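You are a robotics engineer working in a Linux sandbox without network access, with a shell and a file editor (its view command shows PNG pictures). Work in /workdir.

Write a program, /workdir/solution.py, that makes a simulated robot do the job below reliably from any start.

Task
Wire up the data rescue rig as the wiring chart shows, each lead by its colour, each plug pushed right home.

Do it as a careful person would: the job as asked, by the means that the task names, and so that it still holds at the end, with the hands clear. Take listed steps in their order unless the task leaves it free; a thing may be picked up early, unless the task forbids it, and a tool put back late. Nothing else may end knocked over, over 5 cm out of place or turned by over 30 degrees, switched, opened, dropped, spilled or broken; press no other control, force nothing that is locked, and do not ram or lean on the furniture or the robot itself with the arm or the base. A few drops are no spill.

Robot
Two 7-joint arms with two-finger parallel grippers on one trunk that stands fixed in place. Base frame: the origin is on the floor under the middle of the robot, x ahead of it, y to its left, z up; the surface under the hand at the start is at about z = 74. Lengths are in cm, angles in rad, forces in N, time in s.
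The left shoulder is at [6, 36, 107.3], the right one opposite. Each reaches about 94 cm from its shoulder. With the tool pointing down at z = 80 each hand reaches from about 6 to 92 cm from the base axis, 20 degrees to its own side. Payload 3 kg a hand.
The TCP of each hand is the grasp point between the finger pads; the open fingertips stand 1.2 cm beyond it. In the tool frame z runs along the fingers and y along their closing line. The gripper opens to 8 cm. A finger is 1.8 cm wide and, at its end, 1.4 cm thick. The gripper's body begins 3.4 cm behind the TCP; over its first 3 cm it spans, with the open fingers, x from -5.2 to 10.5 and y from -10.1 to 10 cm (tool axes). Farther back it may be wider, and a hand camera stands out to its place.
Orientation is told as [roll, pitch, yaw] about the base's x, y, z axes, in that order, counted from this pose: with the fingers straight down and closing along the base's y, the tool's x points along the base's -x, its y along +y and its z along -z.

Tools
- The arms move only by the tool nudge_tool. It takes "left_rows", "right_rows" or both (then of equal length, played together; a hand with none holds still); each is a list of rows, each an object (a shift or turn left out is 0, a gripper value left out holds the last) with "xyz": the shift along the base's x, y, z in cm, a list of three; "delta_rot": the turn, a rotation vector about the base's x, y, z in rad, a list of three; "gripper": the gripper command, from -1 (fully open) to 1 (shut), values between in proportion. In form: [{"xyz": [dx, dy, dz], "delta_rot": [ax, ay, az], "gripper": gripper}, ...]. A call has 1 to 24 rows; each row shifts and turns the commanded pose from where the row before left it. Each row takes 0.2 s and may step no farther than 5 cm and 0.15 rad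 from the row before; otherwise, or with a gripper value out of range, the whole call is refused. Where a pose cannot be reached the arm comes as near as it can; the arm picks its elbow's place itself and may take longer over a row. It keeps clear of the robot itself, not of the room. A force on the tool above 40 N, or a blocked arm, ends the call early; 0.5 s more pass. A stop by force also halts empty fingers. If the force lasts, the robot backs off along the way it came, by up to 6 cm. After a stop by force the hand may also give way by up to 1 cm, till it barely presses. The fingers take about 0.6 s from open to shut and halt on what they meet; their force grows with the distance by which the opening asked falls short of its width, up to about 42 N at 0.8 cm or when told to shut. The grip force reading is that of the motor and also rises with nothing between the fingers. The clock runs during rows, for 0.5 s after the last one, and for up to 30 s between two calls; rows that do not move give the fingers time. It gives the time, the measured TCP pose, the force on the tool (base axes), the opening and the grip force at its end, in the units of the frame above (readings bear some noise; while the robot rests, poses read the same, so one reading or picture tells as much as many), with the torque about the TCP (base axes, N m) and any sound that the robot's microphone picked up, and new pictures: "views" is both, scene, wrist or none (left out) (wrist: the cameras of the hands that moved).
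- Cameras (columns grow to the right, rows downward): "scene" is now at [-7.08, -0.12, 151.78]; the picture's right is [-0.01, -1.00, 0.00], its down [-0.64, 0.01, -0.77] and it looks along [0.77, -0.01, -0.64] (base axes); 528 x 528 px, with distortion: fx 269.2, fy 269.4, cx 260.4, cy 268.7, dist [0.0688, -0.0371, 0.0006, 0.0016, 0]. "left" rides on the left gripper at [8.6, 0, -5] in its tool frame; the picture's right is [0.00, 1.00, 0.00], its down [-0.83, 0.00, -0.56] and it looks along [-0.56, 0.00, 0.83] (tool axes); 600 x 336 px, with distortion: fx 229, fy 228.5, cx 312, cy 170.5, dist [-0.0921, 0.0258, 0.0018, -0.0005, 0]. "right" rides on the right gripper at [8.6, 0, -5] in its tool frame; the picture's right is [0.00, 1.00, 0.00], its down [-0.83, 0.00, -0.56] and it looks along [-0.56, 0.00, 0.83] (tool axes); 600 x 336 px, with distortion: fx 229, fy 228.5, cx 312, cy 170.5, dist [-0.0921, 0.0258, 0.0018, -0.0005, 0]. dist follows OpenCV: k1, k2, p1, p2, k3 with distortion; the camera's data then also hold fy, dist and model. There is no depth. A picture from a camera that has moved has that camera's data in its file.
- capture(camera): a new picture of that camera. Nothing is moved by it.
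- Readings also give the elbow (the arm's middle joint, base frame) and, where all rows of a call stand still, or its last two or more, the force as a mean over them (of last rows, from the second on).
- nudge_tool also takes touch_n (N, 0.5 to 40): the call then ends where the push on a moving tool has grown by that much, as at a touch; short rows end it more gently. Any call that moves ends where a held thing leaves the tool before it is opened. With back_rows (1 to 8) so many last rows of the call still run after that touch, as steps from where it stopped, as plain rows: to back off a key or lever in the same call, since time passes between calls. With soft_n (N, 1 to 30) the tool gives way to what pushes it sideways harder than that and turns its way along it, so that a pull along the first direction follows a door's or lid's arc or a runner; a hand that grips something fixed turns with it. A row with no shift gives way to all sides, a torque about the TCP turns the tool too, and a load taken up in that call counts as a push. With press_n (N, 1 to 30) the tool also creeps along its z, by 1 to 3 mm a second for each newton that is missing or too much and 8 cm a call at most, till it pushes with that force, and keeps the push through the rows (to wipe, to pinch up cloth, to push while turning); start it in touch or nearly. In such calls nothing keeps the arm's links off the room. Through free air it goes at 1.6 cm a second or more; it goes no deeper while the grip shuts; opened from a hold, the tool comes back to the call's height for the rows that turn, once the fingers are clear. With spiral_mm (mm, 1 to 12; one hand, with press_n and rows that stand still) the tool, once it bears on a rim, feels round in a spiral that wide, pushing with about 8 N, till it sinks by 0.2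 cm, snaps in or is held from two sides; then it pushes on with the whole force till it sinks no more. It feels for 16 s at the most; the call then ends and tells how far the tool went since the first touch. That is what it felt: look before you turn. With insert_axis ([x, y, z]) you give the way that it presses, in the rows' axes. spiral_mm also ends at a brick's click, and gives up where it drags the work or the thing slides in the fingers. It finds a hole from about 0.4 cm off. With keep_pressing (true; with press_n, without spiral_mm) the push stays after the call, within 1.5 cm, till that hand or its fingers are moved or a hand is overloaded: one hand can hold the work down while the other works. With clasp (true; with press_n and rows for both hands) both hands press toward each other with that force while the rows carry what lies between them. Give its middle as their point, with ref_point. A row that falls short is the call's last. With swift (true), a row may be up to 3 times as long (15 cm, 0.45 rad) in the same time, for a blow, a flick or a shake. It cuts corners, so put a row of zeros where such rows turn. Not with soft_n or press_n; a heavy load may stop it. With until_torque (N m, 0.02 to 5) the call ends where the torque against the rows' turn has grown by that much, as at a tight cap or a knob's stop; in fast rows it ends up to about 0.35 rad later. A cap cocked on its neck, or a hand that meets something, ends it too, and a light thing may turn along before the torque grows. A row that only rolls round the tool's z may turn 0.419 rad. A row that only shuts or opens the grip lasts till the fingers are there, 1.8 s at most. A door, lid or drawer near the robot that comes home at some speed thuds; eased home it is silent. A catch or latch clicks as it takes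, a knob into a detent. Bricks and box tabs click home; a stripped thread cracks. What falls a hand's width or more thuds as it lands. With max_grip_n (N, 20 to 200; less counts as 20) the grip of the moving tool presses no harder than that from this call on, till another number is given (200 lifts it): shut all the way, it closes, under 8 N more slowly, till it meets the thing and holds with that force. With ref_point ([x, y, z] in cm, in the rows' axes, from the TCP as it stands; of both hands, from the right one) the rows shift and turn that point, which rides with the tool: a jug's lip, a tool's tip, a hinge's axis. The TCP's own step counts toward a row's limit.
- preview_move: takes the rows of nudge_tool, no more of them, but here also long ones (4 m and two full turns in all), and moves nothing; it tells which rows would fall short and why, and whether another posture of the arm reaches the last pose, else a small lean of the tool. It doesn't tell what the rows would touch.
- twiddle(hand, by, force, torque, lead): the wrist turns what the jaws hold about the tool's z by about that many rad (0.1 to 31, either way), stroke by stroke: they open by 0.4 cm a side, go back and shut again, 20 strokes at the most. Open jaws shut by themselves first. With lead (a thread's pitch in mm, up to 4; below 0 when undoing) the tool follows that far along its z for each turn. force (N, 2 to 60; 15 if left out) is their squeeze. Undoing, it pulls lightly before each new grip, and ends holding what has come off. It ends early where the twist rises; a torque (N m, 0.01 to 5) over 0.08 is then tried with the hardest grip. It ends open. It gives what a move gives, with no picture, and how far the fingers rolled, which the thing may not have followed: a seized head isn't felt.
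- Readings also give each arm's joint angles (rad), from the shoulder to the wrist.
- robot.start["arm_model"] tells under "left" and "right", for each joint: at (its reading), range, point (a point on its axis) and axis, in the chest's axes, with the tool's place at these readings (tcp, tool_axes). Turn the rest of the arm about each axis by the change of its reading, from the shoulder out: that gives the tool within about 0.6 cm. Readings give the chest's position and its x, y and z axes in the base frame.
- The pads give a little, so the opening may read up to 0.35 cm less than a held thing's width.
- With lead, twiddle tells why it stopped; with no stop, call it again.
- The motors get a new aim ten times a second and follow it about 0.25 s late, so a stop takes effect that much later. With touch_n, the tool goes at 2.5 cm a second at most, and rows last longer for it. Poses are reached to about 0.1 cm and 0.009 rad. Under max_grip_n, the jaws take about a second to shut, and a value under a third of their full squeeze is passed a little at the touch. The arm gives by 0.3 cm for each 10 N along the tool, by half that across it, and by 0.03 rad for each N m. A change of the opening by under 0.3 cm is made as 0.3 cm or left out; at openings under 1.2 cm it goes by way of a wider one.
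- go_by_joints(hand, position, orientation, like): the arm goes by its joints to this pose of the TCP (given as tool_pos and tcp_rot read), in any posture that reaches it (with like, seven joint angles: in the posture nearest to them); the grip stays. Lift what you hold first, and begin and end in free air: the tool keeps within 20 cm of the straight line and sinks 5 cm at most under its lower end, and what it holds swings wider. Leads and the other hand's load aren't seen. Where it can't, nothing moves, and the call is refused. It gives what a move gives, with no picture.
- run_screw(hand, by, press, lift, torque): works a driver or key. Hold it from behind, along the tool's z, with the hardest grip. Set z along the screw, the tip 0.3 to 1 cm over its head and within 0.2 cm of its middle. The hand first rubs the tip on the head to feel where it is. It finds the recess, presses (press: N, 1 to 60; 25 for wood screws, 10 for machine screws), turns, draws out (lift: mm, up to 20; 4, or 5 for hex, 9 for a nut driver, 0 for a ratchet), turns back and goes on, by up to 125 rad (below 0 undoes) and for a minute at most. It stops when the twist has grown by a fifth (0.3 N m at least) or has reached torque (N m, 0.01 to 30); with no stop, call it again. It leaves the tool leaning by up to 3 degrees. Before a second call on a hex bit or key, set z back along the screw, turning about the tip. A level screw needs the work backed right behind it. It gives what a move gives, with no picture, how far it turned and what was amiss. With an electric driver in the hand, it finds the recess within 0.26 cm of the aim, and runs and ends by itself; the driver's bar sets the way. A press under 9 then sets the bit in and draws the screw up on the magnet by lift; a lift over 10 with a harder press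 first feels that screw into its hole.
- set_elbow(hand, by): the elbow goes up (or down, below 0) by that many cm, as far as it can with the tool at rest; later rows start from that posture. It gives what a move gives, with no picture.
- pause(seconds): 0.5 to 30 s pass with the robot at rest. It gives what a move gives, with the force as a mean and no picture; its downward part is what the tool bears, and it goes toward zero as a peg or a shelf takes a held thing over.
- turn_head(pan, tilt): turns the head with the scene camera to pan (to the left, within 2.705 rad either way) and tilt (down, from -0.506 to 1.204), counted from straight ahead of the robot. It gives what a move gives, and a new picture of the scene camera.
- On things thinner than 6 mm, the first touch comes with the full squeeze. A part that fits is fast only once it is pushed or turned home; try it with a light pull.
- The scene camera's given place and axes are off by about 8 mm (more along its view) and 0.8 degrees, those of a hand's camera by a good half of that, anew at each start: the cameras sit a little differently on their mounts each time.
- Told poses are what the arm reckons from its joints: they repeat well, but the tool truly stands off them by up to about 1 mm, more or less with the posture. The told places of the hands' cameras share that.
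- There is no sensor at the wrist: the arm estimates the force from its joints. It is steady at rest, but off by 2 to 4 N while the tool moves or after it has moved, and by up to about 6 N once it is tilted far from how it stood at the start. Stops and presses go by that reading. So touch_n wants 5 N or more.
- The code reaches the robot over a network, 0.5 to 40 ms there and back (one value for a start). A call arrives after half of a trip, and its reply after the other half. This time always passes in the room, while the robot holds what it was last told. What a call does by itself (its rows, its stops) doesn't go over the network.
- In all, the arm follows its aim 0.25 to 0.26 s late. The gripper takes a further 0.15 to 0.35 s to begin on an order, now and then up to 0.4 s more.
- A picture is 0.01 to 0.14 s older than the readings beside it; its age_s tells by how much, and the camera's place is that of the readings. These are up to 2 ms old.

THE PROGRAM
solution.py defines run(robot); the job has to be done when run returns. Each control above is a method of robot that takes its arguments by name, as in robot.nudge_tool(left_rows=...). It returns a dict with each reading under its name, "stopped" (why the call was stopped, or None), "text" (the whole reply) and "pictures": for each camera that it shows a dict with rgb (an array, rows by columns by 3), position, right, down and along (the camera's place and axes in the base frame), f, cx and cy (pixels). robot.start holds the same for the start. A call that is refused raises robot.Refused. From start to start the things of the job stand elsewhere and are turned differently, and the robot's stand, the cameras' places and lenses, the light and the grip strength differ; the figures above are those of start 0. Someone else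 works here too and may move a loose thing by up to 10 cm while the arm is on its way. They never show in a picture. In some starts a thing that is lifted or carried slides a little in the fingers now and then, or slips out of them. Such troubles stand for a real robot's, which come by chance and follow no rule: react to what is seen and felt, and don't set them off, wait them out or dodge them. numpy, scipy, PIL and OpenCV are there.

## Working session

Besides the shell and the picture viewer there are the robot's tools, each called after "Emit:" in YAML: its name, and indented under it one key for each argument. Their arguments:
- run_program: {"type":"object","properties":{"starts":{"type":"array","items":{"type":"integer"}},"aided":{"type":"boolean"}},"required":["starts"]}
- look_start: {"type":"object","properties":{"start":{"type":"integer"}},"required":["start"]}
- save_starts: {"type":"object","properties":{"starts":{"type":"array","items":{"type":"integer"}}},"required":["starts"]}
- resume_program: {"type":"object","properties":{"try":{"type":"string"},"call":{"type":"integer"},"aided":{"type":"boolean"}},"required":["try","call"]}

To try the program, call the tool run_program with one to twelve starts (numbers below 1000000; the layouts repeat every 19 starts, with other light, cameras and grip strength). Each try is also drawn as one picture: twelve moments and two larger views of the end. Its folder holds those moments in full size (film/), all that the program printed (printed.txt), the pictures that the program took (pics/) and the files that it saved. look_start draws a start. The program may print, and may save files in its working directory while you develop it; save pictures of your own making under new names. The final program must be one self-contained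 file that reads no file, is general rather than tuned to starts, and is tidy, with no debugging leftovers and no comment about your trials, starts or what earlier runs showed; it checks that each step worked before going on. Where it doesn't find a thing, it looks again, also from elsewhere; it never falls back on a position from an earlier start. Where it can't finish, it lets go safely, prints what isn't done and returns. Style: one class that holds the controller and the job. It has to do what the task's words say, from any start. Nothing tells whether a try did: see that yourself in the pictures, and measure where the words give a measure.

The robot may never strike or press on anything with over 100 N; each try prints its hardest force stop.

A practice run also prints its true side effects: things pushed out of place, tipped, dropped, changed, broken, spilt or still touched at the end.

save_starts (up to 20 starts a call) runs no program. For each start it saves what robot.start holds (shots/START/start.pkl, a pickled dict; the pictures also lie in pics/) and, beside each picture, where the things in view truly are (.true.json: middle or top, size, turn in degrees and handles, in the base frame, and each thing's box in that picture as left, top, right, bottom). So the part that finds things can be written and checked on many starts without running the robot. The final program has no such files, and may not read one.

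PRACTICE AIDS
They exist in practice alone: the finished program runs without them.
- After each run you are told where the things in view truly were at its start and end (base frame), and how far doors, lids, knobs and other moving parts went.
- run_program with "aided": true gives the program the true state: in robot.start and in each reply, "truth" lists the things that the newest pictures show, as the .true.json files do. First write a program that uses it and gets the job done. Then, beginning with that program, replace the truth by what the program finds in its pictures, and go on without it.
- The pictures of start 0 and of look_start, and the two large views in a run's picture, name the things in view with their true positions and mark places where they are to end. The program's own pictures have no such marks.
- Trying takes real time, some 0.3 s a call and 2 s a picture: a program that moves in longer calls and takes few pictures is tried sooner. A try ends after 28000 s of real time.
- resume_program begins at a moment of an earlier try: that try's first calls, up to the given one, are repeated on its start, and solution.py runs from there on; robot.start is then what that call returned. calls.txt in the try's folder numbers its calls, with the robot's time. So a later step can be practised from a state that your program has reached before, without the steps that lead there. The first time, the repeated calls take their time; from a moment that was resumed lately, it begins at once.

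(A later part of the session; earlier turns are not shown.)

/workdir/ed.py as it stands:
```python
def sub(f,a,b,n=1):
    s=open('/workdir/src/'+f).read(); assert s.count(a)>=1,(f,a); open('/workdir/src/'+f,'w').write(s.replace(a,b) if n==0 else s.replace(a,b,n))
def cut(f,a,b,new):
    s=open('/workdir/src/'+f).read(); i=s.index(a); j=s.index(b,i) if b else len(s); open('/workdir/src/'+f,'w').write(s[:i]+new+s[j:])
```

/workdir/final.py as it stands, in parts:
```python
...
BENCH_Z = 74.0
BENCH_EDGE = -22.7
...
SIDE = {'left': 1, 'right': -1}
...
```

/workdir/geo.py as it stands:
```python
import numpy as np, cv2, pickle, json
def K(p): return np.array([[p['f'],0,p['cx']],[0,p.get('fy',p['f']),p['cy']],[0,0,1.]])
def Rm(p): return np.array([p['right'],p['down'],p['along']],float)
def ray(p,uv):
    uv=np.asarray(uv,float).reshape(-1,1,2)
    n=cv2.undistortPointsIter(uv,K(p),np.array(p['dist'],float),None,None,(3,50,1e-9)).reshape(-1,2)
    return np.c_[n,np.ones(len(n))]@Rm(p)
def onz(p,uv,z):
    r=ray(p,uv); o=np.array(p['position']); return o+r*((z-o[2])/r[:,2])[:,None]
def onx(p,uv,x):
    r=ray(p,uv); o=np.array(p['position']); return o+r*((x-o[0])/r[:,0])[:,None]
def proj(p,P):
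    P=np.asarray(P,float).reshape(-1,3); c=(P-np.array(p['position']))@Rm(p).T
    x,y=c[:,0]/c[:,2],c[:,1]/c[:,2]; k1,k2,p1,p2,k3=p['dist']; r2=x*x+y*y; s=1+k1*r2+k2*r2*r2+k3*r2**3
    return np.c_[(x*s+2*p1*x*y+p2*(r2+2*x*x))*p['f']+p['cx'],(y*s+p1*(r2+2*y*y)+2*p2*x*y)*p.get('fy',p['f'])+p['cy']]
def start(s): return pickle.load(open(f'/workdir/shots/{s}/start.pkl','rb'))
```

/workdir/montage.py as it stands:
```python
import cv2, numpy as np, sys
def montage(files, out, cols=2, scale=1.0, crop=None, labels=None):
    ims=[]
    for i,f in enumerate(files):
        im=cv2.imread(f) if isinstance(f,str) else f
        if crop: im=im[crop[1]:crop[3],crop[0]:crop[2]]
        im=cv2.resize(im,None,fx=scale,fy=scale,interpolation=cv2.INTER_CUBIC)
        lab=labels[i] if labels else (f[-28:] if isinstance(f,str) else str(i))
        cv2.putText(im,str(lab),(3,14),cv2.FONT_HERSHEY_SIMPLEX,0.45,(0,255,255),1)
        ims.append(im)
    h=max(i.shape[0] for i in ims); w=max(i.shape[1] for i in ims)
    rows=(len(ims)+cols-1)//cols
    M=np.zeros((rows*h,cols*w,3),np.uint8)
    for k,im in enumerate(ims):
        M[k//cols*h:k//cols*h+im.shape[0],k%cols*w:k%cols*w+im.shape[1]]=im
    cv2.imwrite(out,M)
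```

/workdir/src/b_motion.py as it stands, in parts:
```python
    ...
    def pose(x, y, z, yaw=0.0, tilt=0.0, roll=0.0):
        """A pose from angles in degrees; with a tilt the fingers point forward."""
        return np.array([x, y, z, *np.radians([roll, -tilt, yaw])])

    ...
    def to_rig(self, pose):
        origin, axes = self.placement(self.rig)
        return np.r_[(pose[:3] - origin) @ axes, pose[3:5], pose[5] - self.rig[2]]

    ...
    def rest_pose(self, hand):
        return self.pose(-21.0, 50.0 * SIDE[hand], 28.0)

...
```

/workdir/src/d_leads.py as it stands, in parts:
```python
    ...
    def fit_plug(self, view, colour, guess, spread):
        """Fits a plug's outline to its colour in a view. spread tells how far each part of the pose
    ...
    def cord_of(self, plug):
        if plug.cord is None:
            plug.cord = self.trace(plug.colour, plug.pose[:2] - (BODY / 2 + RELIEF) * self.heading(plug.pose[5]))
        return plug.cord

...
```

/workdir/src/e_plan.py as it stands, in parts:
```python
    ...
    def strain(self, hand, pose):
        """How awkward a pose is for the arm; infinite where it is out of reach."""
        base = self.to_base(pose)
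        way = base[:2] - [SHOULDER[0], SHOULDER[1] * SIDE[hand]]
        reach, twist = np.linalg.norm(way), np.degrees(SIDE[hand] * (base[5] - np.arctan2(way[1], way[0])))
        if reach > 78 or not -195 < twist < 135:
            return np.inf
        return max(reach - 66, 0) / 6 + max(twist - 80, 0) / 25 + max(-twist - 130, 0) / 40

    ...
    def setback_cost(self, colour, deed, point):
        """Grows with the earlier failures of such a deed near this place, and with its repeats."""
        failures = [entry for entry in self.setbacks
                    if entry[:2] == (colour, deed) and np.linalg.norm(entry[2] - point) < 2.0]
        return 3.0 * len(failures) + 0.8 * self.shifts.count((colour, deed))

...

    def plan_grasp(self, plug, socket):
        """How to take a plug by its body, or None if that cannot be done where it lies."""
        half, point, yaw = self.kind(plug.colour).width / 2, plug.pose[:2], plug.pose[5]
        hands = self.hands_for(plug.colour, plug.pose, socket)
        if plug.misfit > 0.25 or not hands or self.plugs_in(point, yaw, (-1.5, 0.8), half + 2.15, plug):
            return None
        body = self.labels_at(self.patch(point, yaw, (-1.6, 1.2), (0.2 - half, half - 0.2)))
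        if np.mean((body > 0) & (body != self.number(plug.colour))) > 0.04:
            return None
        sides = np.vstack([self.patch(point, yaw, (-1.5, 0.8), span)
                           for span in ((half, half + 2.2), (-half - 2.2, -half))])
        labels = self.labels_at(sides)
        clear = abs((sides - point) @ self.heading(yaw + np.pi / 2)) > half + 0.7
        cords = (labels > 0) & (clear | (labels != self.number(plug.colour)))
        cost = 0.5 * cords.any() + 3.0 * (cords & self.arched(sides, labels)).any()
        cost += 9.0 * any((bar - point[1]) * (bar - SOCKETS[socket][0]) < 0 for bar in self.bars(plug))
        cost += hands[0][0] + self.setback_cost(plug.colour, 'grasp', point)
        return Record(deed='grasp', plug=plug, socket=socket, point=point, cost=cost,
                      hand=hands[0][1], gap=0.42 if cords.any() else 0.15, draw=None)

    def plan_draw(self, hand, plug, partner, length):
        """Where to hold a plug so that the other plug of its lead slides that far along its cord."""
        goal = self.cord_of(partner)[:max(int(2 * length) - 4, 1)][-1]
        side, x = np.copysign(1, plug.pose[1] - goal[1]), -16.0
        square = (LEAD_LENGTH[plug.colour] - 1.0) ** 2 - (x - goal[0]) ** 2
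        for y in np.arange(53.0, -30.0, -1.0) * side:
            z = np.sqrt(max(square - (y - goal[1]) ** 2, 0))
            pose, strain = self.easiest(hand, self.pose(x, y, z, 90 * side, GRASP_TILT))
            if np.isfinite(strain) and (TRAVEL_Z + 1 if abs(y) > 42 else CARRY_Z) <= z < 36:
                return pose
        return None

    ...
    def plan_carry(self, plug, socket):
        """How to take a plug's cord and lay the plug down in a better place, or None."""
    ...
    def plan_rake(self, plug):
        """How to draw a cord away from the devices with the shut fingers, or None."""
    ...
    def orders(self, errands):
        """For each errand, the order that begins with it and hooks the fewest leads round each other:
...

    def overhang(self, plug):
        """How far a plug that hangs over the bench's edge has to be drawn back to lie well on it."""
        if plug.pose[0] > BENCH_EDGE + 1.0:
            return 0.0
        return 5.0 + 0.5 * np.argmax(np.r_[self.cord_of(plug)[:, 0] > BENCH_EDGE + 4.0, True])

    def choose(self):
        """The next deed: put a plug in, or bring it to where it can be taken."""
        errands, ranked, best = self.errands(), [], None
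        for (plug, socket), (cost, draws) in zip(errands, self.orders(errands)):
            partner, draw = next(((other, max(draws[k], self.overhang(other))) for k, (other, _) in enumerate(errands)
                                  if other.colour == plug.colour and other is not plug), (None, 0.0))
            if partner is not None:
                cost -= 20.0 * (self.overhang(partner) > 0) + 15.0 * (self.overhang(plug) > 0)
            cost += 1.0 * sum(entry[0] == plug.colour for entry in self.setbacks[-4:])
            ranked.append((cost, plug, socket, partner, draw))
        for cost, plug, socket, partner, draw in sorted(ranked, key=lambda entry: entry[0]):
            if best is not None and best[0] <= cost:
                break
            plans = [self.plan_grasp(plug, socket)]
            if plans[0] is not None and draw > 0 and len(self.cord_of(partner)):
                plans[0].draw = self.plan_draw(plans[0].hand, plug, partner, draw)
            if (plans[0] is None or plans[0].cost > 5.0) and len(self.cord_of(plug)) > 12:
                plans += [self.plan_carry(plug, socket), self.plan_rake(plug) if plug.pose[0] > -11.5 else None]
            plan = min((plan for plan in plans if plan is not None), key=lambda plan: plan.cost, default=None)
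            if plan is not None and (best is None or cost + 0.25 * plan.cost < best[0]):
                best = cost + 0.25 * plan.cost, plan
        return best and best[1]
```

```bash
cd /workdir && cat src/f_deeds.py src/dev.py mk.sh ed.py cyc.py seg.sh rep.py
```

```text
    # ---------------------------------------------------------------- deeds

    def approach(self, hand, pose, opening, settle=0):
        """Sends the other hand out of the way and brings this one over a place and down to the pose."""
        other = next(name for name in SIDE if name != hand)
        self.move({other: [self.rest_pose(other)]}, slack=5.0)
        self.move({hand: [self.at_height(pose, max(TRAVEL_Z, pose[2])), pose]}, opening=opening, settle=settle)

    def lower(self, hand, pose, slant=0.0):
        """Sets the fingers down, and stops if they meet something; gives the arm's offset there."""
        above = pose + [-slant, 0, 1.0, 0, 0, 0]
        offset = self.reach(hand, above + [0, 0, 1.6, 0, 0, 0])
        self.move({hand: [above + offset, pose + offset]}, step=0.45, settle=1, touch_n=12.0)
        if np.linalg.norm((self.where(hand) - pose)[:3]) > 0.35:
            raise RuntimeError(f'the {hand} hand did not get down to its place')
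        return offset

    def rake(self, plan):
        hand = plan.hand
        self.approach(hand, self.at_height(plan.pose - [0.4, 0, 0, 0, 0, 0], 10.0), 0.0)
        end = plan.end + self.lower(hand, plan.pose, slant=0.4)
        self.move({hand: [end]}, step=1.0, touch_n=15.0)
        self.move({hand: [end + [0.6, 0, 0.1, 0, 0, 0], end + [0.6, 0, 3.0, 0, 0, 0]]}, step=1.5)

    def carry(self, plan):
        hand = plan.hand
        self.approach(hand, self.at_height(plan.pose, 10.0), plan.opening)
        self.lower(hand, plan.pose)
        self.grip(hand, 0.0)
        if not 0.25 * CORD < self.width(hand) < 2.2 * CORD:
            self.grip(hand, plan.opening)
            raise RuntimeError(f'the {plan.plug.colour} cord is not in the fingers')
        self.move({hand: plan.path}, step=1.5, touch_n=12.0)
        self.grip(hand, 2.0)

    def take(self, plan):
        """Takes a plug by its body; gives its pose in the hand's frame."""
        hand, plug, kind = plan.hand, plan.plug, self.kind(plan.plug.colour)
        opening, yaw = kind.width + 1.0, self.easiest(hand, plug.pose)[0][5]
        hover = self.pose(*(plug.pose[:2] + 3.5 * self.heading(yaw)), 9.0, np.degrees(yaw), -10)
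        hover[2] += max(self.lack(hover, opening) + 1.0, 0)
        self.approach(hand, hover, opening, settle=2)
        pose, misfit = self.fit_plug(self.look(hand), plug.colour, plug.pose, (0.5, 0.5, 0, 0, 0, 0.3))
        if misfit > 0.25 or np.linalg.norm(pose[:2] - plug.pose[:2]) > 0.8:
            raise RuntimeError(f'the {plug.colour} plug is no longer where it was')
        pose[5] = yaw + self.wrapped(pose[5] - yaw)
        grasp = self.grasp_pose(pose, plan.gap)
        self.move({hand: [self.at_height(grasp, hover[2])]}, step=3.0)
        self.lower(hand, grasp)
        self.grip(hand, 0.0)
        if not -0.25 < self.width(hand) - kind.width < 0.12:
            self.grip(hand, opening)
            raise RuntimeError(f'the {plug.colour} plug is not squarely in the fingers')
        now = self.where(hand)
        along = (pose[:2] - now[:2]) @ self.heading(now[5])
        lying = np.r_[now[:2] + along * self.heading(now[5]), kind.height / 2, 0, 0, now[5]]
        return self.compose(self.inverse(now), lying)

    def draw_through(self, hand, pose, socket):
        """Pulls the held plug's lead along, then brings the slack back in a bow."""
        try:
            self.move({hand: [self.at_height(self.aimed(hand), min(pose[2], TRAVEL_Z + 1)), pose]}, step=2.0, touch_n=8.0)
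        except RuntimeError as trouble:
            print('Drawing stopped:', trouble)
        now = self.aimed(hand)
        inside = self.pose(now[0], np.clip(now[1] - 6.0 * np.sign(now[5]), -42, 42), now[2], 0.0, GRASP_TILT)
        self.move({hand: [inside, self.pose(-11.0, SOCKETS[socket][0], CARRY_Z + 1.5, 0.0, GRASP_TILT)]}, step=2.0)

    def inspect(self, hand, colour, held):
        """Looks how the plug sits in the fingers; gives the view and the plug's pose in the hand's frame."""
        view, now = self.look(hand), self.where(hand)
        expected = self.compose(now, held)
        pose, misfit = self.fit_plug(view, colour, expected, (0, 0.1, 0.3, 0, 0.1, 0))
        if misfit > 0.3 or self.width(hand) < self.kind(colour).width - 0.3:
            raise RuntimeError(f'the {colour} plug has slipped')
        if abs(pose[2] - expected[2]) < 0.15 and abs(pose[4] - expected[4]) < 0.1:
            pose[2:] = expected[2:]
        return view, self.compose(self.inverse(now), pose)

    def holding_at(self, held, colour, tip):
        """The hand's pose that holds the plug square to the devices with its tip at this point."""
        middle = np.asarray(tip) - [BODY / 2 + self.kind(colour).tip, 0, 0]
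        return self.compose(self.pose(*middle), self.inverse(held))

    def push(self, hand, start, travel):
        """Pushes the held plug on from a pose, in steps, until it stands firm.
        Gives whether it snapped home and how far beyond that pose the hand got."""
        idle, snapped, command, load = self.force(hand)[0], False, 0.1, 0.0
        while load < (19.0 if snapped else 28.0) and command < travel + 2.5:
            command += min(0.25, (31.0 - load) / 30.0)
            self.move({hand: [start + [command, 0, 0, 0, 0, 0]]}, step=0.3, settle=1, slack=2.0)
            snapped, load = snapped or self.heard_snap(), idle - self.force(hand)[0]
        depth = self.where(hand)[0] - start[0]
        self.move({hand: [start + [depth + 0.1, 0, 0, 0, 0, 0]]}, step=0.5, settle=1)
        return snapped or self.heard_snap(), depth

    def heard_snap(self):
        return 'snap' in str(self.state.get('heard'))

    def plug_in(self, plan):
        hand, colour, kind, socket = plan.hand, plan.plug.colour, self.kind(plan.plug.colour), plan.socket
        held = self.take(plan)
        mouth = np.array([0.0, SOCKETS[socket][0], SOCKET_Z])
        ready = self.holding_at(held, colour, mouth - [4.0, 0, 0])
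        if plan.draw is not None:
            self.draw_through(hand, plan.draw, socket)
        self.move({hand: [self.at_height(self.aimed(hand), CARRY_Z), self.at_height(ready, CARRY_Z), ready]},
                  step=2.0, settle=2, touch_n=14.0)
        view, held = self.inspect(hand, colour, held)
        seen = self.find_socket(view, socket, 0.35)
        for aside, up in ((0, 0), (0, 0), (0, 0.3), (0, -0.3), (0.25, 0), (-0.25, 0), (0, 0.6), (0, -0.6)):
            start = self.holding_at(held, colour, (mouth if seen is None else seen) + [0, aside, up])
            if not -4.0 < -np.degrees(start[4]) < 20.0:
                raise RuntimeError(f'the {colour} plug has turned in the fingers')
            before = start - [1.0, 0, 0, 0, 0, 0]
            offset = self.reach(hand, before, step=1.5)
            self.move({hand: [before + offset + [0.3, 0, 0, 0, 0, 0]]}, settle=1)
            snapped, depth = self.push(hand, start + offset, kind.tip)
            depth += offset[0]
            if snapped or depth > 0.3:
                self.grip(hand, kind.width + 1.0)
                self.seated[socket] = Record(colour=colour, snapped=snapped or self.heard_snap(), first=None, pushes=1)
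                self.shifts = [entry for entry in self.shifts if entry[0] != colour]
                return
            self.move({hand: [before]}, step=1.5, settle=2)
            held = self.inspect(hand, colour, self.compose(held, self.pose(-depth, 0, 0)))[1]
        raise RuntimeError(f'the {colour} plug does not go into {socket}')

    def push_again(self, socket):
        """Takes hold of a plug that may not be right in and pushes it home."""
        seat, home = self.seated[socket], self.home_pose(socket)
        kind, seat.pushes = self.kind(seat.colour), seat.pushes + 1
        grasp = self.grasp_pose(home - [seat.out, 0, 0, 0, 0, 0], SOCKET_Z - kind.height / 2 + 0.1)
        hand = min(SIDE, key=lambda hand: self.strain(hand, grasp) + 0.01 * abs(home[1] - 25 * SIDE[hand]))
        self.approach(hand, self.at_height(grasp, 10.0), kind.width + 1.0)
        offset = self.lower(hand, grasp)
        self.grip(hand, 0.0)
        if abs(self.width(hand) - kind.width) < 0.3:
            self.push(hand, grasp + offset, seat.out)
            seat.snapped, seat.first = True, None
        self.grip(hand, kind.width + 1.0)

    def let_go(self, hand):
        """Lays down on the mat whatever the hand still holds."""
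        if self.state[hand + '_grasp_force'] < 10.0 or not 0.1 < self.width(hand) < 2.5:
            return
        now = self.aimed(hand)
        place = self.low_pose((np.clip(now[0], -18.0, -13.5), np.clip(now[1], -39, 39)), now[5], GRASP_TILT, 0.5)
        try:
            self.move({hand: [self.at_height(place, now[2] + 1.0), place]}, step=1.5, touch_n=10.0)
        except RuntimeError as trouble:
            print('Laying down:', trouble)
        self.grip(hand, self.width(hand) + 1.2)

    def withdraw(self):
        """Brings both hands up, and into the ready posture if they have strayed from it."""
        for hand in SIDE:
            self.rise(hand)
        for hand in SIDE:
            joints = np.abs(self.state[hand + '_joint angles'])
            if joints[0] > 1.4 or joints[2] > 0.9 or joints[4] > 1.0:
                self.straighten(hand)

    # ---------------------------------------------------------------- the job

    def step(self):
        """Looks, and does one deed; False once there is nothing left that can be done."""
        self.withdraw()
        for shift in (0.0, 5.0, -5.0):
            self.survey(shift)
            loose = [socket for socket, seat in self.seated.items() if seat.loose and seat.pushes < 5]
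            if loose:
                self.push_again(loose[0])
                return True
            plan = self.choose()
            if plan is not None or len(self.seated) == 2 * len(WIRING):
                break
        if plan is None:
            return False
        if plan.deed != 'grasp':
            self.shifts.append((plan.plug.colour, plan.deed))
        try:
            {'grasp': self.plug_in, 'carry': self.carry, 'rake': self.rake}[plan.deed](plan)
        except RuntimeError:
            self.setbacks.append((plan.plug.colour, plan.deed, plan.point))
            raise
        return True

    def work(self):
        if not self.calibrate():
            print('Not done: the rig was not found.')
            return
        for _ in range(45):
            try:
                if not self.step():
                    break
            except (RuntimeError, self.robot.Refused) as trouble:
                print('Trying again:', trouble)
                for hand in SIDE:
                    self.let_go(hand)
        self.withdraw()
        self.move({hand: [self.rest_pose(hand)] for hand in SIDE}, opening=8.0, slack=10.0)
        missing = [f'{colour} into {socket}' for colour, sockets in WIRING.items() for socket in sockets
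                   if socket not in self.seated or self.seated[socket].loose]
        print('Not done: ' + ', '.join(missing) if missing else 'All eight plugs are home.')


def run(robot):
    RigWirer(robot).work()


# ---- development only
import time as _t, pickle as _p, traceback as _tb
_log=open('log.txt','w')
def L(*a): print(*a,file=_log,flush=True)
np.set_printoptions(precision=2,suppress=True,linewidth=200)
def D(p): return np.r_[p[:3],np.degrees(p[3:])].round(2)
class Dev(RigWirer):
    n=0; cyc=0
    def look(s,hand):
        r=s.robot.capture(camera=hand); pic=r['pictures'][hand]; s.truth=r.get('truth',[])
        v=s.place(Record(hand=hand,picture=pic,rgb=pic['rgb'],shares=None,n=s.n),s.rig,s.mount[hand]); s.n+=1
        return v
    def fit_plug(s,view,colour,guess,spread):
        r=super().fit_plug(view,colour,guess,spread)
        if not any(view is v for v in s.views):
            L('   fit pic',view.n,colour,'guess',D(guess),'->',D(r[0]),round(r[1],2))
            for t in s.truth:
                if t['name']==colour+' plug':
                    q=s.to_rig(np.r_[t['centre'],0,np.radians(t['tilt']-90),np.radians(t['yaw']+90)])
                    if np.linalg.norm(q[:3]-guess[:3])<4: L('      true',D(q),t['foot_top_z'])
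            s.fits.append((view.n,colour,guess,r[0],r[1],spread))
        return r
    def find_socket(s,view,name,radius):
        r=super().find_socket(view,name,radius)
        if s.views: L('   socket',name,None if r is None else r-(0,SOCKETS[name][0],SOCKET_Z))
        return r
    def move(s,paths,**k):
        try: super().move(paths,**k)
        finally:
            for h in paths:
                if len(paths)==1: L('     %.1f'%s.state['time'],h,D(s.where(h)),'lag',(s.aimed(h)-s.where(h))[:3],'F',s.force(h).round(0),s.width(h),np.array(s.state[h+'_joint angles']).round(1),s.state.get('heard') or '',s.state['stopped'] or '')
    def grip(s,h,o,**k):
        super().grip(h,o,**k); L('     grip',h,s.width(h),s.state[h+'_grasp_force'],s.state.get('heard') or '',s.state['stopped'] or '')
    def straighten(s,h): L('   straighten',h); super().straighten(h)
    def push(s,*a):
        r=super().push(*a); L('   push',r); s.story.append('.' if r[0] else 'x'); return r
    def push_again(s,k): L('   again',k,vars(s.seated[k])); s.story.append(' again'); return super().push_again(k)
    def choose(s):
        t=_t.process_time(); p=super().choose()
        L('CYCLE',s.cyc,'t',s.state['time'],'pic',s.views[0].n,'cpu %.1f'%(_t.process_time()-t),'seats',' '.join('%s%.2f/%.2f'%(v.colour[0],v.out,v.misfit) for k,v in s.seated.items()))
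        L('  plugs',[(q.colour[0],*D(q.pose)[[0,1,5]].round(1).tolist(),round(float(q.misfit),2)) for q in s.plugs])
        if p:
            L('  PLAN',p.deed,p.plug.colour,D(p.plug.pose),'cost %.1f'%p.cost,{k:(D(v) if k in('pose','end') or k=='draw' and v is not None else D(v[-1]) if k=='path' else v) for k,v in vars(p).items() if k not in('plug','deed','cost','point')})
            s.story.append(' %d:%s-%s'%(s.cyc,'d' if getattr(p,'draw',None) is not None else p.deed[0],p.plug.colour[0]))
        s.cycles.append(dict(pic=s.views[0].n,labels=cv2.imencode('.png',s.labels)[1],plugs=s.plugs,plan=p,seated={k:Record(**vars(v)) for k,v in s.seated.items()},setbacks=list(s.setbacks),shifts=list(s.shifts))); s.cyc+=1
        s.dump()
        return p
    def step(s):
        try: return super().step()
        except (RuntimeError,s.robot.Refused) as e: L('  TROUBLE',e); s.story.append('!'); raise
    def dump(s): _p.dump(dict(rig=s.rig,mount=s.mount,mat=s.mat,cycles=s.cycles,fits=s.fits),open('dev.pkl','wb'))
def run(robot):
    w=Dev(robot); w.fits=[]; w.cycles=[]; w.story=[]; w.truth=[]
    try: w.work()
    finally: w.dump(); print(''.join(w.story))
cd /workdir/src; cat a_head.py b_motion.py c_vision.py d_leads.py e_plan.py f_deeds.py > ../final.py
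if [ "$1" = final ]; then cp ../final.py ../solution.py; else cat ../final.py dev.py > ../solution.py; fi
def sub(f,a,b,n=1):
    s=open('/workdir/src/'+f).read(); assert s.count(a)>=1,(f,a); open('/workdir/src/'+f,'w').write(s.replace(a,b) if n==0 else s.replace(a,b,n))
def cut(f,a,b,new):
    s=open('/workdir/src/'+f).read(); i=s.index(a); j=s.index(b,i) if b else len(s); open('/workdir/src/'+f,'w').write(s[:i]+new+s[j:])
import sys,pickle,cv2,numpy as np
from rep import *
def load(run):
    d=pickle.load(open(f'runs/{run}/dev.pkl','rb')); w=S.RigWirer(R(start=start(0))); w.rig=d['rig']; w.mount=d['mount']; w.mat=d['mat']; return w,d
def setc(w,c):
    w.labels=cv2.imdecode(c['labels'],0); w.plugs=c['plugs']; w.seated=c['seated']; w.setbacks=c['setbacks']; w.shifts=c.get('shifts',[])
if __name__=='__main__':
    run=sys.argv[1]; w,d=load(run); a=int(sys.argv[2]) if len(sys.argv)>2 else 0; b=int(sys.argv[3]) if len(sys.argv)>3 else 99
    ims=[];lab=[]
    for i,c in list(enumerate(d['cycles']))[a:b]:
        setc(w,c); ims.append(drawplan(w,drawmap(w),c['plan'])[40:]); p=c['plan']; lab.append(f'{i} '+(f'{p.deed} {p.plug.colour}' if p else ''))
    montage(ims,'v/cyc.png',cols=3,scale=0.55,labels=lab)
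# seg.sh run cycle [cols]
awk -v c="$2" '/^CYCLE/{p=($2==c)} p' runs/$1/log.txt | grep -v "^  plugs" | cut -c1-${3:-200}
import glob,json,cv2,numpy as np,os,sys,pickle
from types import SimpleNamespace as R
import final as S
from geo import start
from montage import montage
np.set_printoptions(precision=3,suppress=True,linewidth=170)
def pic(f):
    p=json.load(open(f[:-4]+'.json')); p['rgb']=np.ascontiguousarray(cv2.imread(f)[:,:,::-1]); h='left' if 'left' in os.path.basename(f) else 'right'
    return R(hand=h,picture=p,rgb=p['rgb'],shares=None,file=f)
def pics(run): return [f for f in sorted(glob.glob(f'runs/{run}/pics/*.png')) if 'scene' not in f and not os.path.basename(f).startswith('000_')]
def wirer(run):
    w=S.RigWirer(R(start=start(0))); F=pics(run)
    w.rig=w.find_rig([pic(f) for f in F[:2]]); V=[pic(f) for f in F[2:10]]; assert w.fit_rig(V)
    return w,F,V
def view(w,f):
    v=pic(f); return w.place(v,w.rig,w.mount[v.hand])
PAL=np.array([(70,70,70),(0,0,255),(0,220,255),(255,120,0),(0,200,0)],np.uint8)
def px(p): return (int((S.MAP_Y[1]-p[1])/S.MAP_CELL),int((S.MAP_X[1]-p[0])/S.MAP_CELL))
def drawmap(w):
    im=np.ascontiguousarray(PAL[w.labels][::-1,::-1])
    for lo,hi,_,_ in S.DEVICES: cv2.rectangle(im,px((0,lo)),px((9,hi)),(200,200,200))
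    cv2.line(im,px((S.BENCH_EDGE,-50)),px((S.BENCH_EDGE,50)),(150,150,150))
    for p in w.plugs:
        cv2.arrowedLine(im,px(p.pose[:2]),px(p.pose[:2]+3*w.heading(p.pose[5])),(255,255,255),1)
    return im
def outline(w,v,colour,pose,half=4.0,size=300):
    k=w.kind(colour); sg=np.stack(np.meshgrid(*[(-0.5,0.5)]*3),-1).reshape(-1,3)
    c=w.project(v,pose[:3]); sc=v.picture['f']/((pose[:3]-v.origin)@v.axes[2]); z=size/(2*half*sc)
    M=np.array([[z,0,size/2-z*c[0]],[0,z,size/2-z*c[1]]]); im=cv2.warpAffine(np.ascontiguousarray(v.rgb[:,:,::-1]),M,(size,size),flags=cv2.INTER_CUBIC)
    for B in (sg*(S.BODY,k.width,k.height),sg*(S.RELIEF,0.6,0.5)-((S.BODY+S.RELIEF)/2,0,0)):
        q=(w.project(v,pose[:3]+B@w.axes(pose).T)-c)*z+size/2
        cv2.polylines(im,[cv2.convexHull((q*16).astype(np.int32))],True,(255,255,255),1,cv2.LINE_AA,4)
    return im
def drawplan(w,im,p):
    if p is None: return im
    def hand(pose,o,c):
        for sd in(-1,1):
            q=[pose[:2]+a*w.heading(pose[5])+sd*b*w.heading(pose[5]+np.pi/2) for a,b in((-.9,o/2),(.9,o/2),(.9,o/2+1.4),(-.9,o/2+1.4))]
            cv2.polylines(im,[np.array([px(k) for k in q])],True,c,1)
    if p.deed=='grasp': hand(w.grasp_pose(p.plug.pose,0),w.kind(p.plug.colour).width+1,(255,255,255)); cv2.line(im,px(p.point),px((0,S.SOCKETS[p.socket][0])),(160,160,160))
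    if getattr(p,'draw',None) is not None: cv2.arrowedLine(im,px(p.point),px(p.draw),(255,0,255),1)
    if p.deed=='carry': hand(p.pose,p.opening,(255,255,255)); hand(p.path[-1],0.4,(255,0,255))
    if p.deed=='rake': hand(p.pose,0,(255,255,255)); hand(p.end,0,(255,0,255))
    return im
```

```bash
cd /workdir && cat lay.py t11.py t10.py; ls v | head -50; ls runs
```

```text
import json,glob,numpy as np,cv2
from geo import *
from montage import montage
import final as S
OFF={1:(68.6,0),11:(68.6,0),13:(68.6,-10),2:(63.6,10),12:(63.6,10),16:(63.6,10),4:(63.6,5),18:(63.6,5),5:(63.6,-5),7:(63.6,-5),9:(63.6,-10)}
ims=[]
for s in range(19):
    F,Y=OFF.get(s,(63.6,0)); p=start(s)['pictures']['scene']; res=0.2
    x,y=np.meshgrid(np.arange(4,-28,-res),np.arange(48,-52,-res),indexing='ij')
    uv=proj(p,np.stack([x+F,y+Y,74.2+0*x],-1)).reshape(*x.shape,2).astype(np.float32)
    im=cv2.remap(np.ascontiguousarray(p['rgb'][:,:,::-1]),uv[...,0],uv[...,1],cv2.INTER_CUBIC)
    im=np.clip(im*(110/im[40:120].mean()),0,255).astype(np.uint8)
    t=json.load(open(glob.glob(f'/workdir/shots/{s}/pics/*scene*.true.json')[0]))['things']
    C=dict(red=(0,0,255),yellow=(0,255,255),blue=(255,100,0),green=(0,255,0))
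    for q in t:
        if q['name'].endswith('plug'):
            c=q['centre']; cv2.circle(im,(int((48-c[1]+Y)/res),int((4-c[0]+F)/res)),9,C[q['name'].split()[0]],1,cv2.LINE_AA)
    for col,ss in S.WIRING.items():
        for k in ss: cv2.circle(im,(int((48-S.SOCKETS[k][0])/res),int(4/res)-8),3,C[col],-1)
    ims.append(im)
montage(ims,'v/a.png',cols=3,labels=range(19))
from cyc import *
run='011_start9'; w,d=load(run); F=pics(run)
c=d['cycles'][11]; setc(w,c); V=[view(w,f) for f in F[c['pic']:c['pic']+4]]
print([v.origin for v in V])
for x in np.arange(-4,-25,-2.0):
    y,z=np.meshgrid(np.arange(-13,-5,0.05),np.arange(-3,5,0.05)); P=np.stack([x+0*y,y,z],-1)
    sc=np.min([w.sample(v,w.shares(v)['blue'],P) for v in V if v.origin[1]<20],0); k=np.unravel_index(cv2.GaussianBlur(sc,(0,0),2).argmax(),sc.shape); print(x,P[k][1:],sc[k].round(2),end=' | ')
montage([np.ascontiguousarray(v.rgb[:,:,::-1]) for v in V],'v/a.png',cols=2)
from cyc import *
import time
for run in ('010_start0','010_start9'):
    w,d=load(run); F=pics(run)
    for ci in (0,4,6,13):
        if ci>=len(d['cycles']): continue
        c=d['cycles'][ci]; setc(w,c); w.views=[view(w,f) for f in F[c['pic']:c['pic']+4]]
        for s in w.seated.values(): s.snapped=True
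        w.chart_mat(); t=time.time(); E=w.errands(); O=w.orders(E); t1=time.time()-t; p=w.choose()
        print(run,ci,'%.2f %.2f'%(t1,time.time()-t),[(q.colour[0],round(float(q.pose[1])),round(o[0],1)) for (q,s),o in zip(E,O)])
        print('    ',p.deed,p.plug.colour,p.plug.pose[:2],round(p.cost,1),getattr(p,'draw',None),getattr(p,'path',[None])[-1])
a.png
b.png
cyc.png
cyc1.png
002_start0
003_start0
004_start0
005_start0
006_start0
007_start0
008_start0
008_start13
008_start16
008_start9
009_start0
009_start9
010_start0
010_start9
011_start0
011_start9
```

View /workdir/start0/pics/000_scene.png

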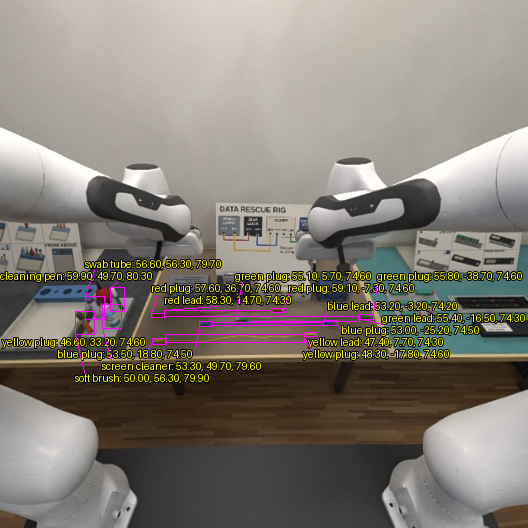

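```bash
cd /workdir && python lay.py && echo ok
```

```text
ok
```

View /workdir/v/a.png

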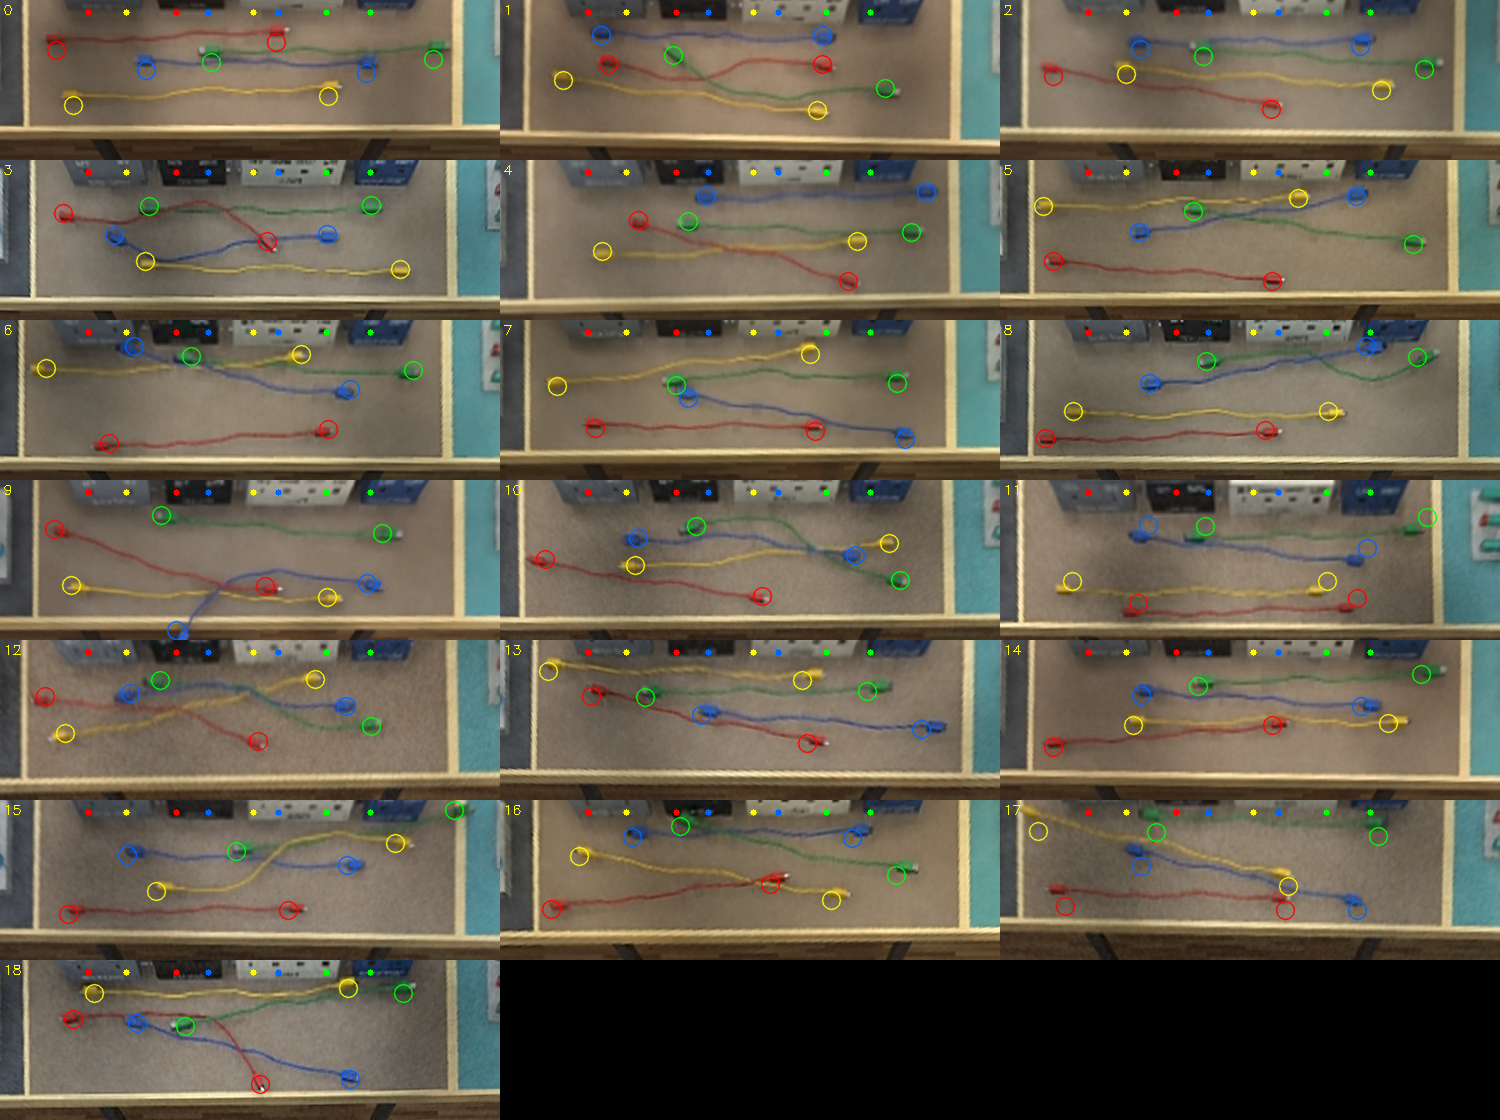

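```bash
cd /workdir && cat > /tmp/e1.py <<'EOF'
from ed import *
sub('b_motion.py',"return self.pose(-21.0, 50.0 * SIDE[hand], 28.0)","return self.to_rig(self.pose(37.0, 57.0 * SIDE[hand], BENCH_Z + 30.0))")
sub('e_plan.py',"if reach > 78 or not -195 < twist < 135:","if reach > 78 or not -195 < twist < 135 or base[1] * SIDE[hand] < -29:")
sub('e_plan.py',"""        cost += hands[0][0] + self.setback_cost(plug.colour, 'grasp', point)
        return Record(deed='grasp', plug=plug, socket=socket, point=point, cost=cost,
                      hand=hands[0][1], gap=0.42 if cords.any() else 0.15, draw=None)
""","""        draws = {hand: self.plan_draw(hand, plug, partner, length) if length else None for _, hand in hands}
        strain, hand = min((strain + 2.5 * (length > 0 and draws[hand] is None), hand) for strain, hand in hands)
        cost += strain + self.setback_cost(plug.colour, 'grasp', point)
        return Record(deed='grasp', plug=plug, socket=socket, point=point, cost=cost,
                      hand=hand, gap=0.42 if cords.any() else 0.15, draw=draws[hand])
""")
sub('e_plan.py',"def plan_grasp(self, plug, socket):","def plan_grasp(self, plug, socket, partner, length):")
sub('e_plan.py',"""        for y in np.arange(53.0, -30.0, -1.0) * side:""","""        for y in np.arange(53.0, -30.0, -1.0) * side:""")
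cut('e_plan.py',"    def overhang(self, plug):",None,'''    def choose(self):
        """The next deed: put a plug in, or bring it to where it can be taken."""
        errands, ranked, best = self.errands(), [], None
        for (plug, socket), (cost, draws) in zip(errands, self.orders(errands)):
            partner, draw = next(((other, draws[k]) for k, (other, _) in enumerate(errands)
                                  if other.colour == plug.colour and other is not plug), (None, 0.0))
            if partner is None or partner.pose[0] < BENCH_EDGE + 0.8 or not len(self.cord_of(partner)):
                draw = 0.0
            cost -= 20.0 * (plug.pose[0] < BENCH_EDGE + 0.8)
            cost += 1.0 * sum(entry[0] == plug.colour for entry in self.setbacks[-4:])
            ranked.append((cost, plug, socket, partner, draw))
        for cost, plug, socket, partner, draw in sorted(ranked, key=lambda entry: entry[0]):
            if best is not None and best[0] <= cost:
                break
            plans = [self.plan_grasp(plug, socket, partner, draw)]
            if (plans[0] is None or plans[0].cost > 5.0) and len(self.cord_of(plug)) > 12:
                plans += [self.plan_carry(plug, socket), self.plan_rake(plug) if plug.pose[0] > -11.5 else None]
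            plan = min((plan for plan in plans if plan is not None), key=lambda plan: plan.cost, default=None)
            if plan is not None and (best is None or cost + 0.25 * plan.cost < best[0]):
                best = cost + 0.25 * plan.cost, plan
        return best and best[1]
''')
sub('f_deeds.py',"""        pose, misfit = self.fit_plug(view, colour, expected, (0, 0.1, 0.3, 0, 0.1, 0))""","""        pose, misfit = self.fit_plug(view, colour, expected, (0, 0.1, 0.3, 0, 0, 0))""")
sub('f_deeds.py',"""        if abs(pose[2] - expected[2]) < 0.15 and abs(pose[4] - expected[4]) < 0.1:
            pose[2:] = expected[2:]""","""        if abs(pose[2] - expected[2]) < 0.17:
            pose[2] = expected[2]""")
EOF
python /tmp/e1.py 2>&1 || PYTHONPATH=. python /tmp/e1.py; bash mk.sh; python -c "import final"; cat runs/011_start0/printed.txt | tail -5; grep -n "true" runs/011_start0/log.txt | head -3
```

```text
Trying again: the yellow plug has turned in the fingers
All eight plugs are home.
 0:g-y. 1:g-yx! 2:g-g. 3:r-g 4:g-g. 5:d-b. 6:c-b 7:c-b 8:g-b. 9:r-r 10:d-r. 11:g-r. 12:c-y 13:g-y.
7:      true [-17.01  33.18   0.6    0.     0.    92.06] [74.0, 75.2]
14:      true [-6.1  22.79  3.2   0.    1.    0.06] [76.6, 77.9]
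34:      true [-15.36 -16.92   0.6    0.     0.   -88.94] [74.0, 75.2]
```

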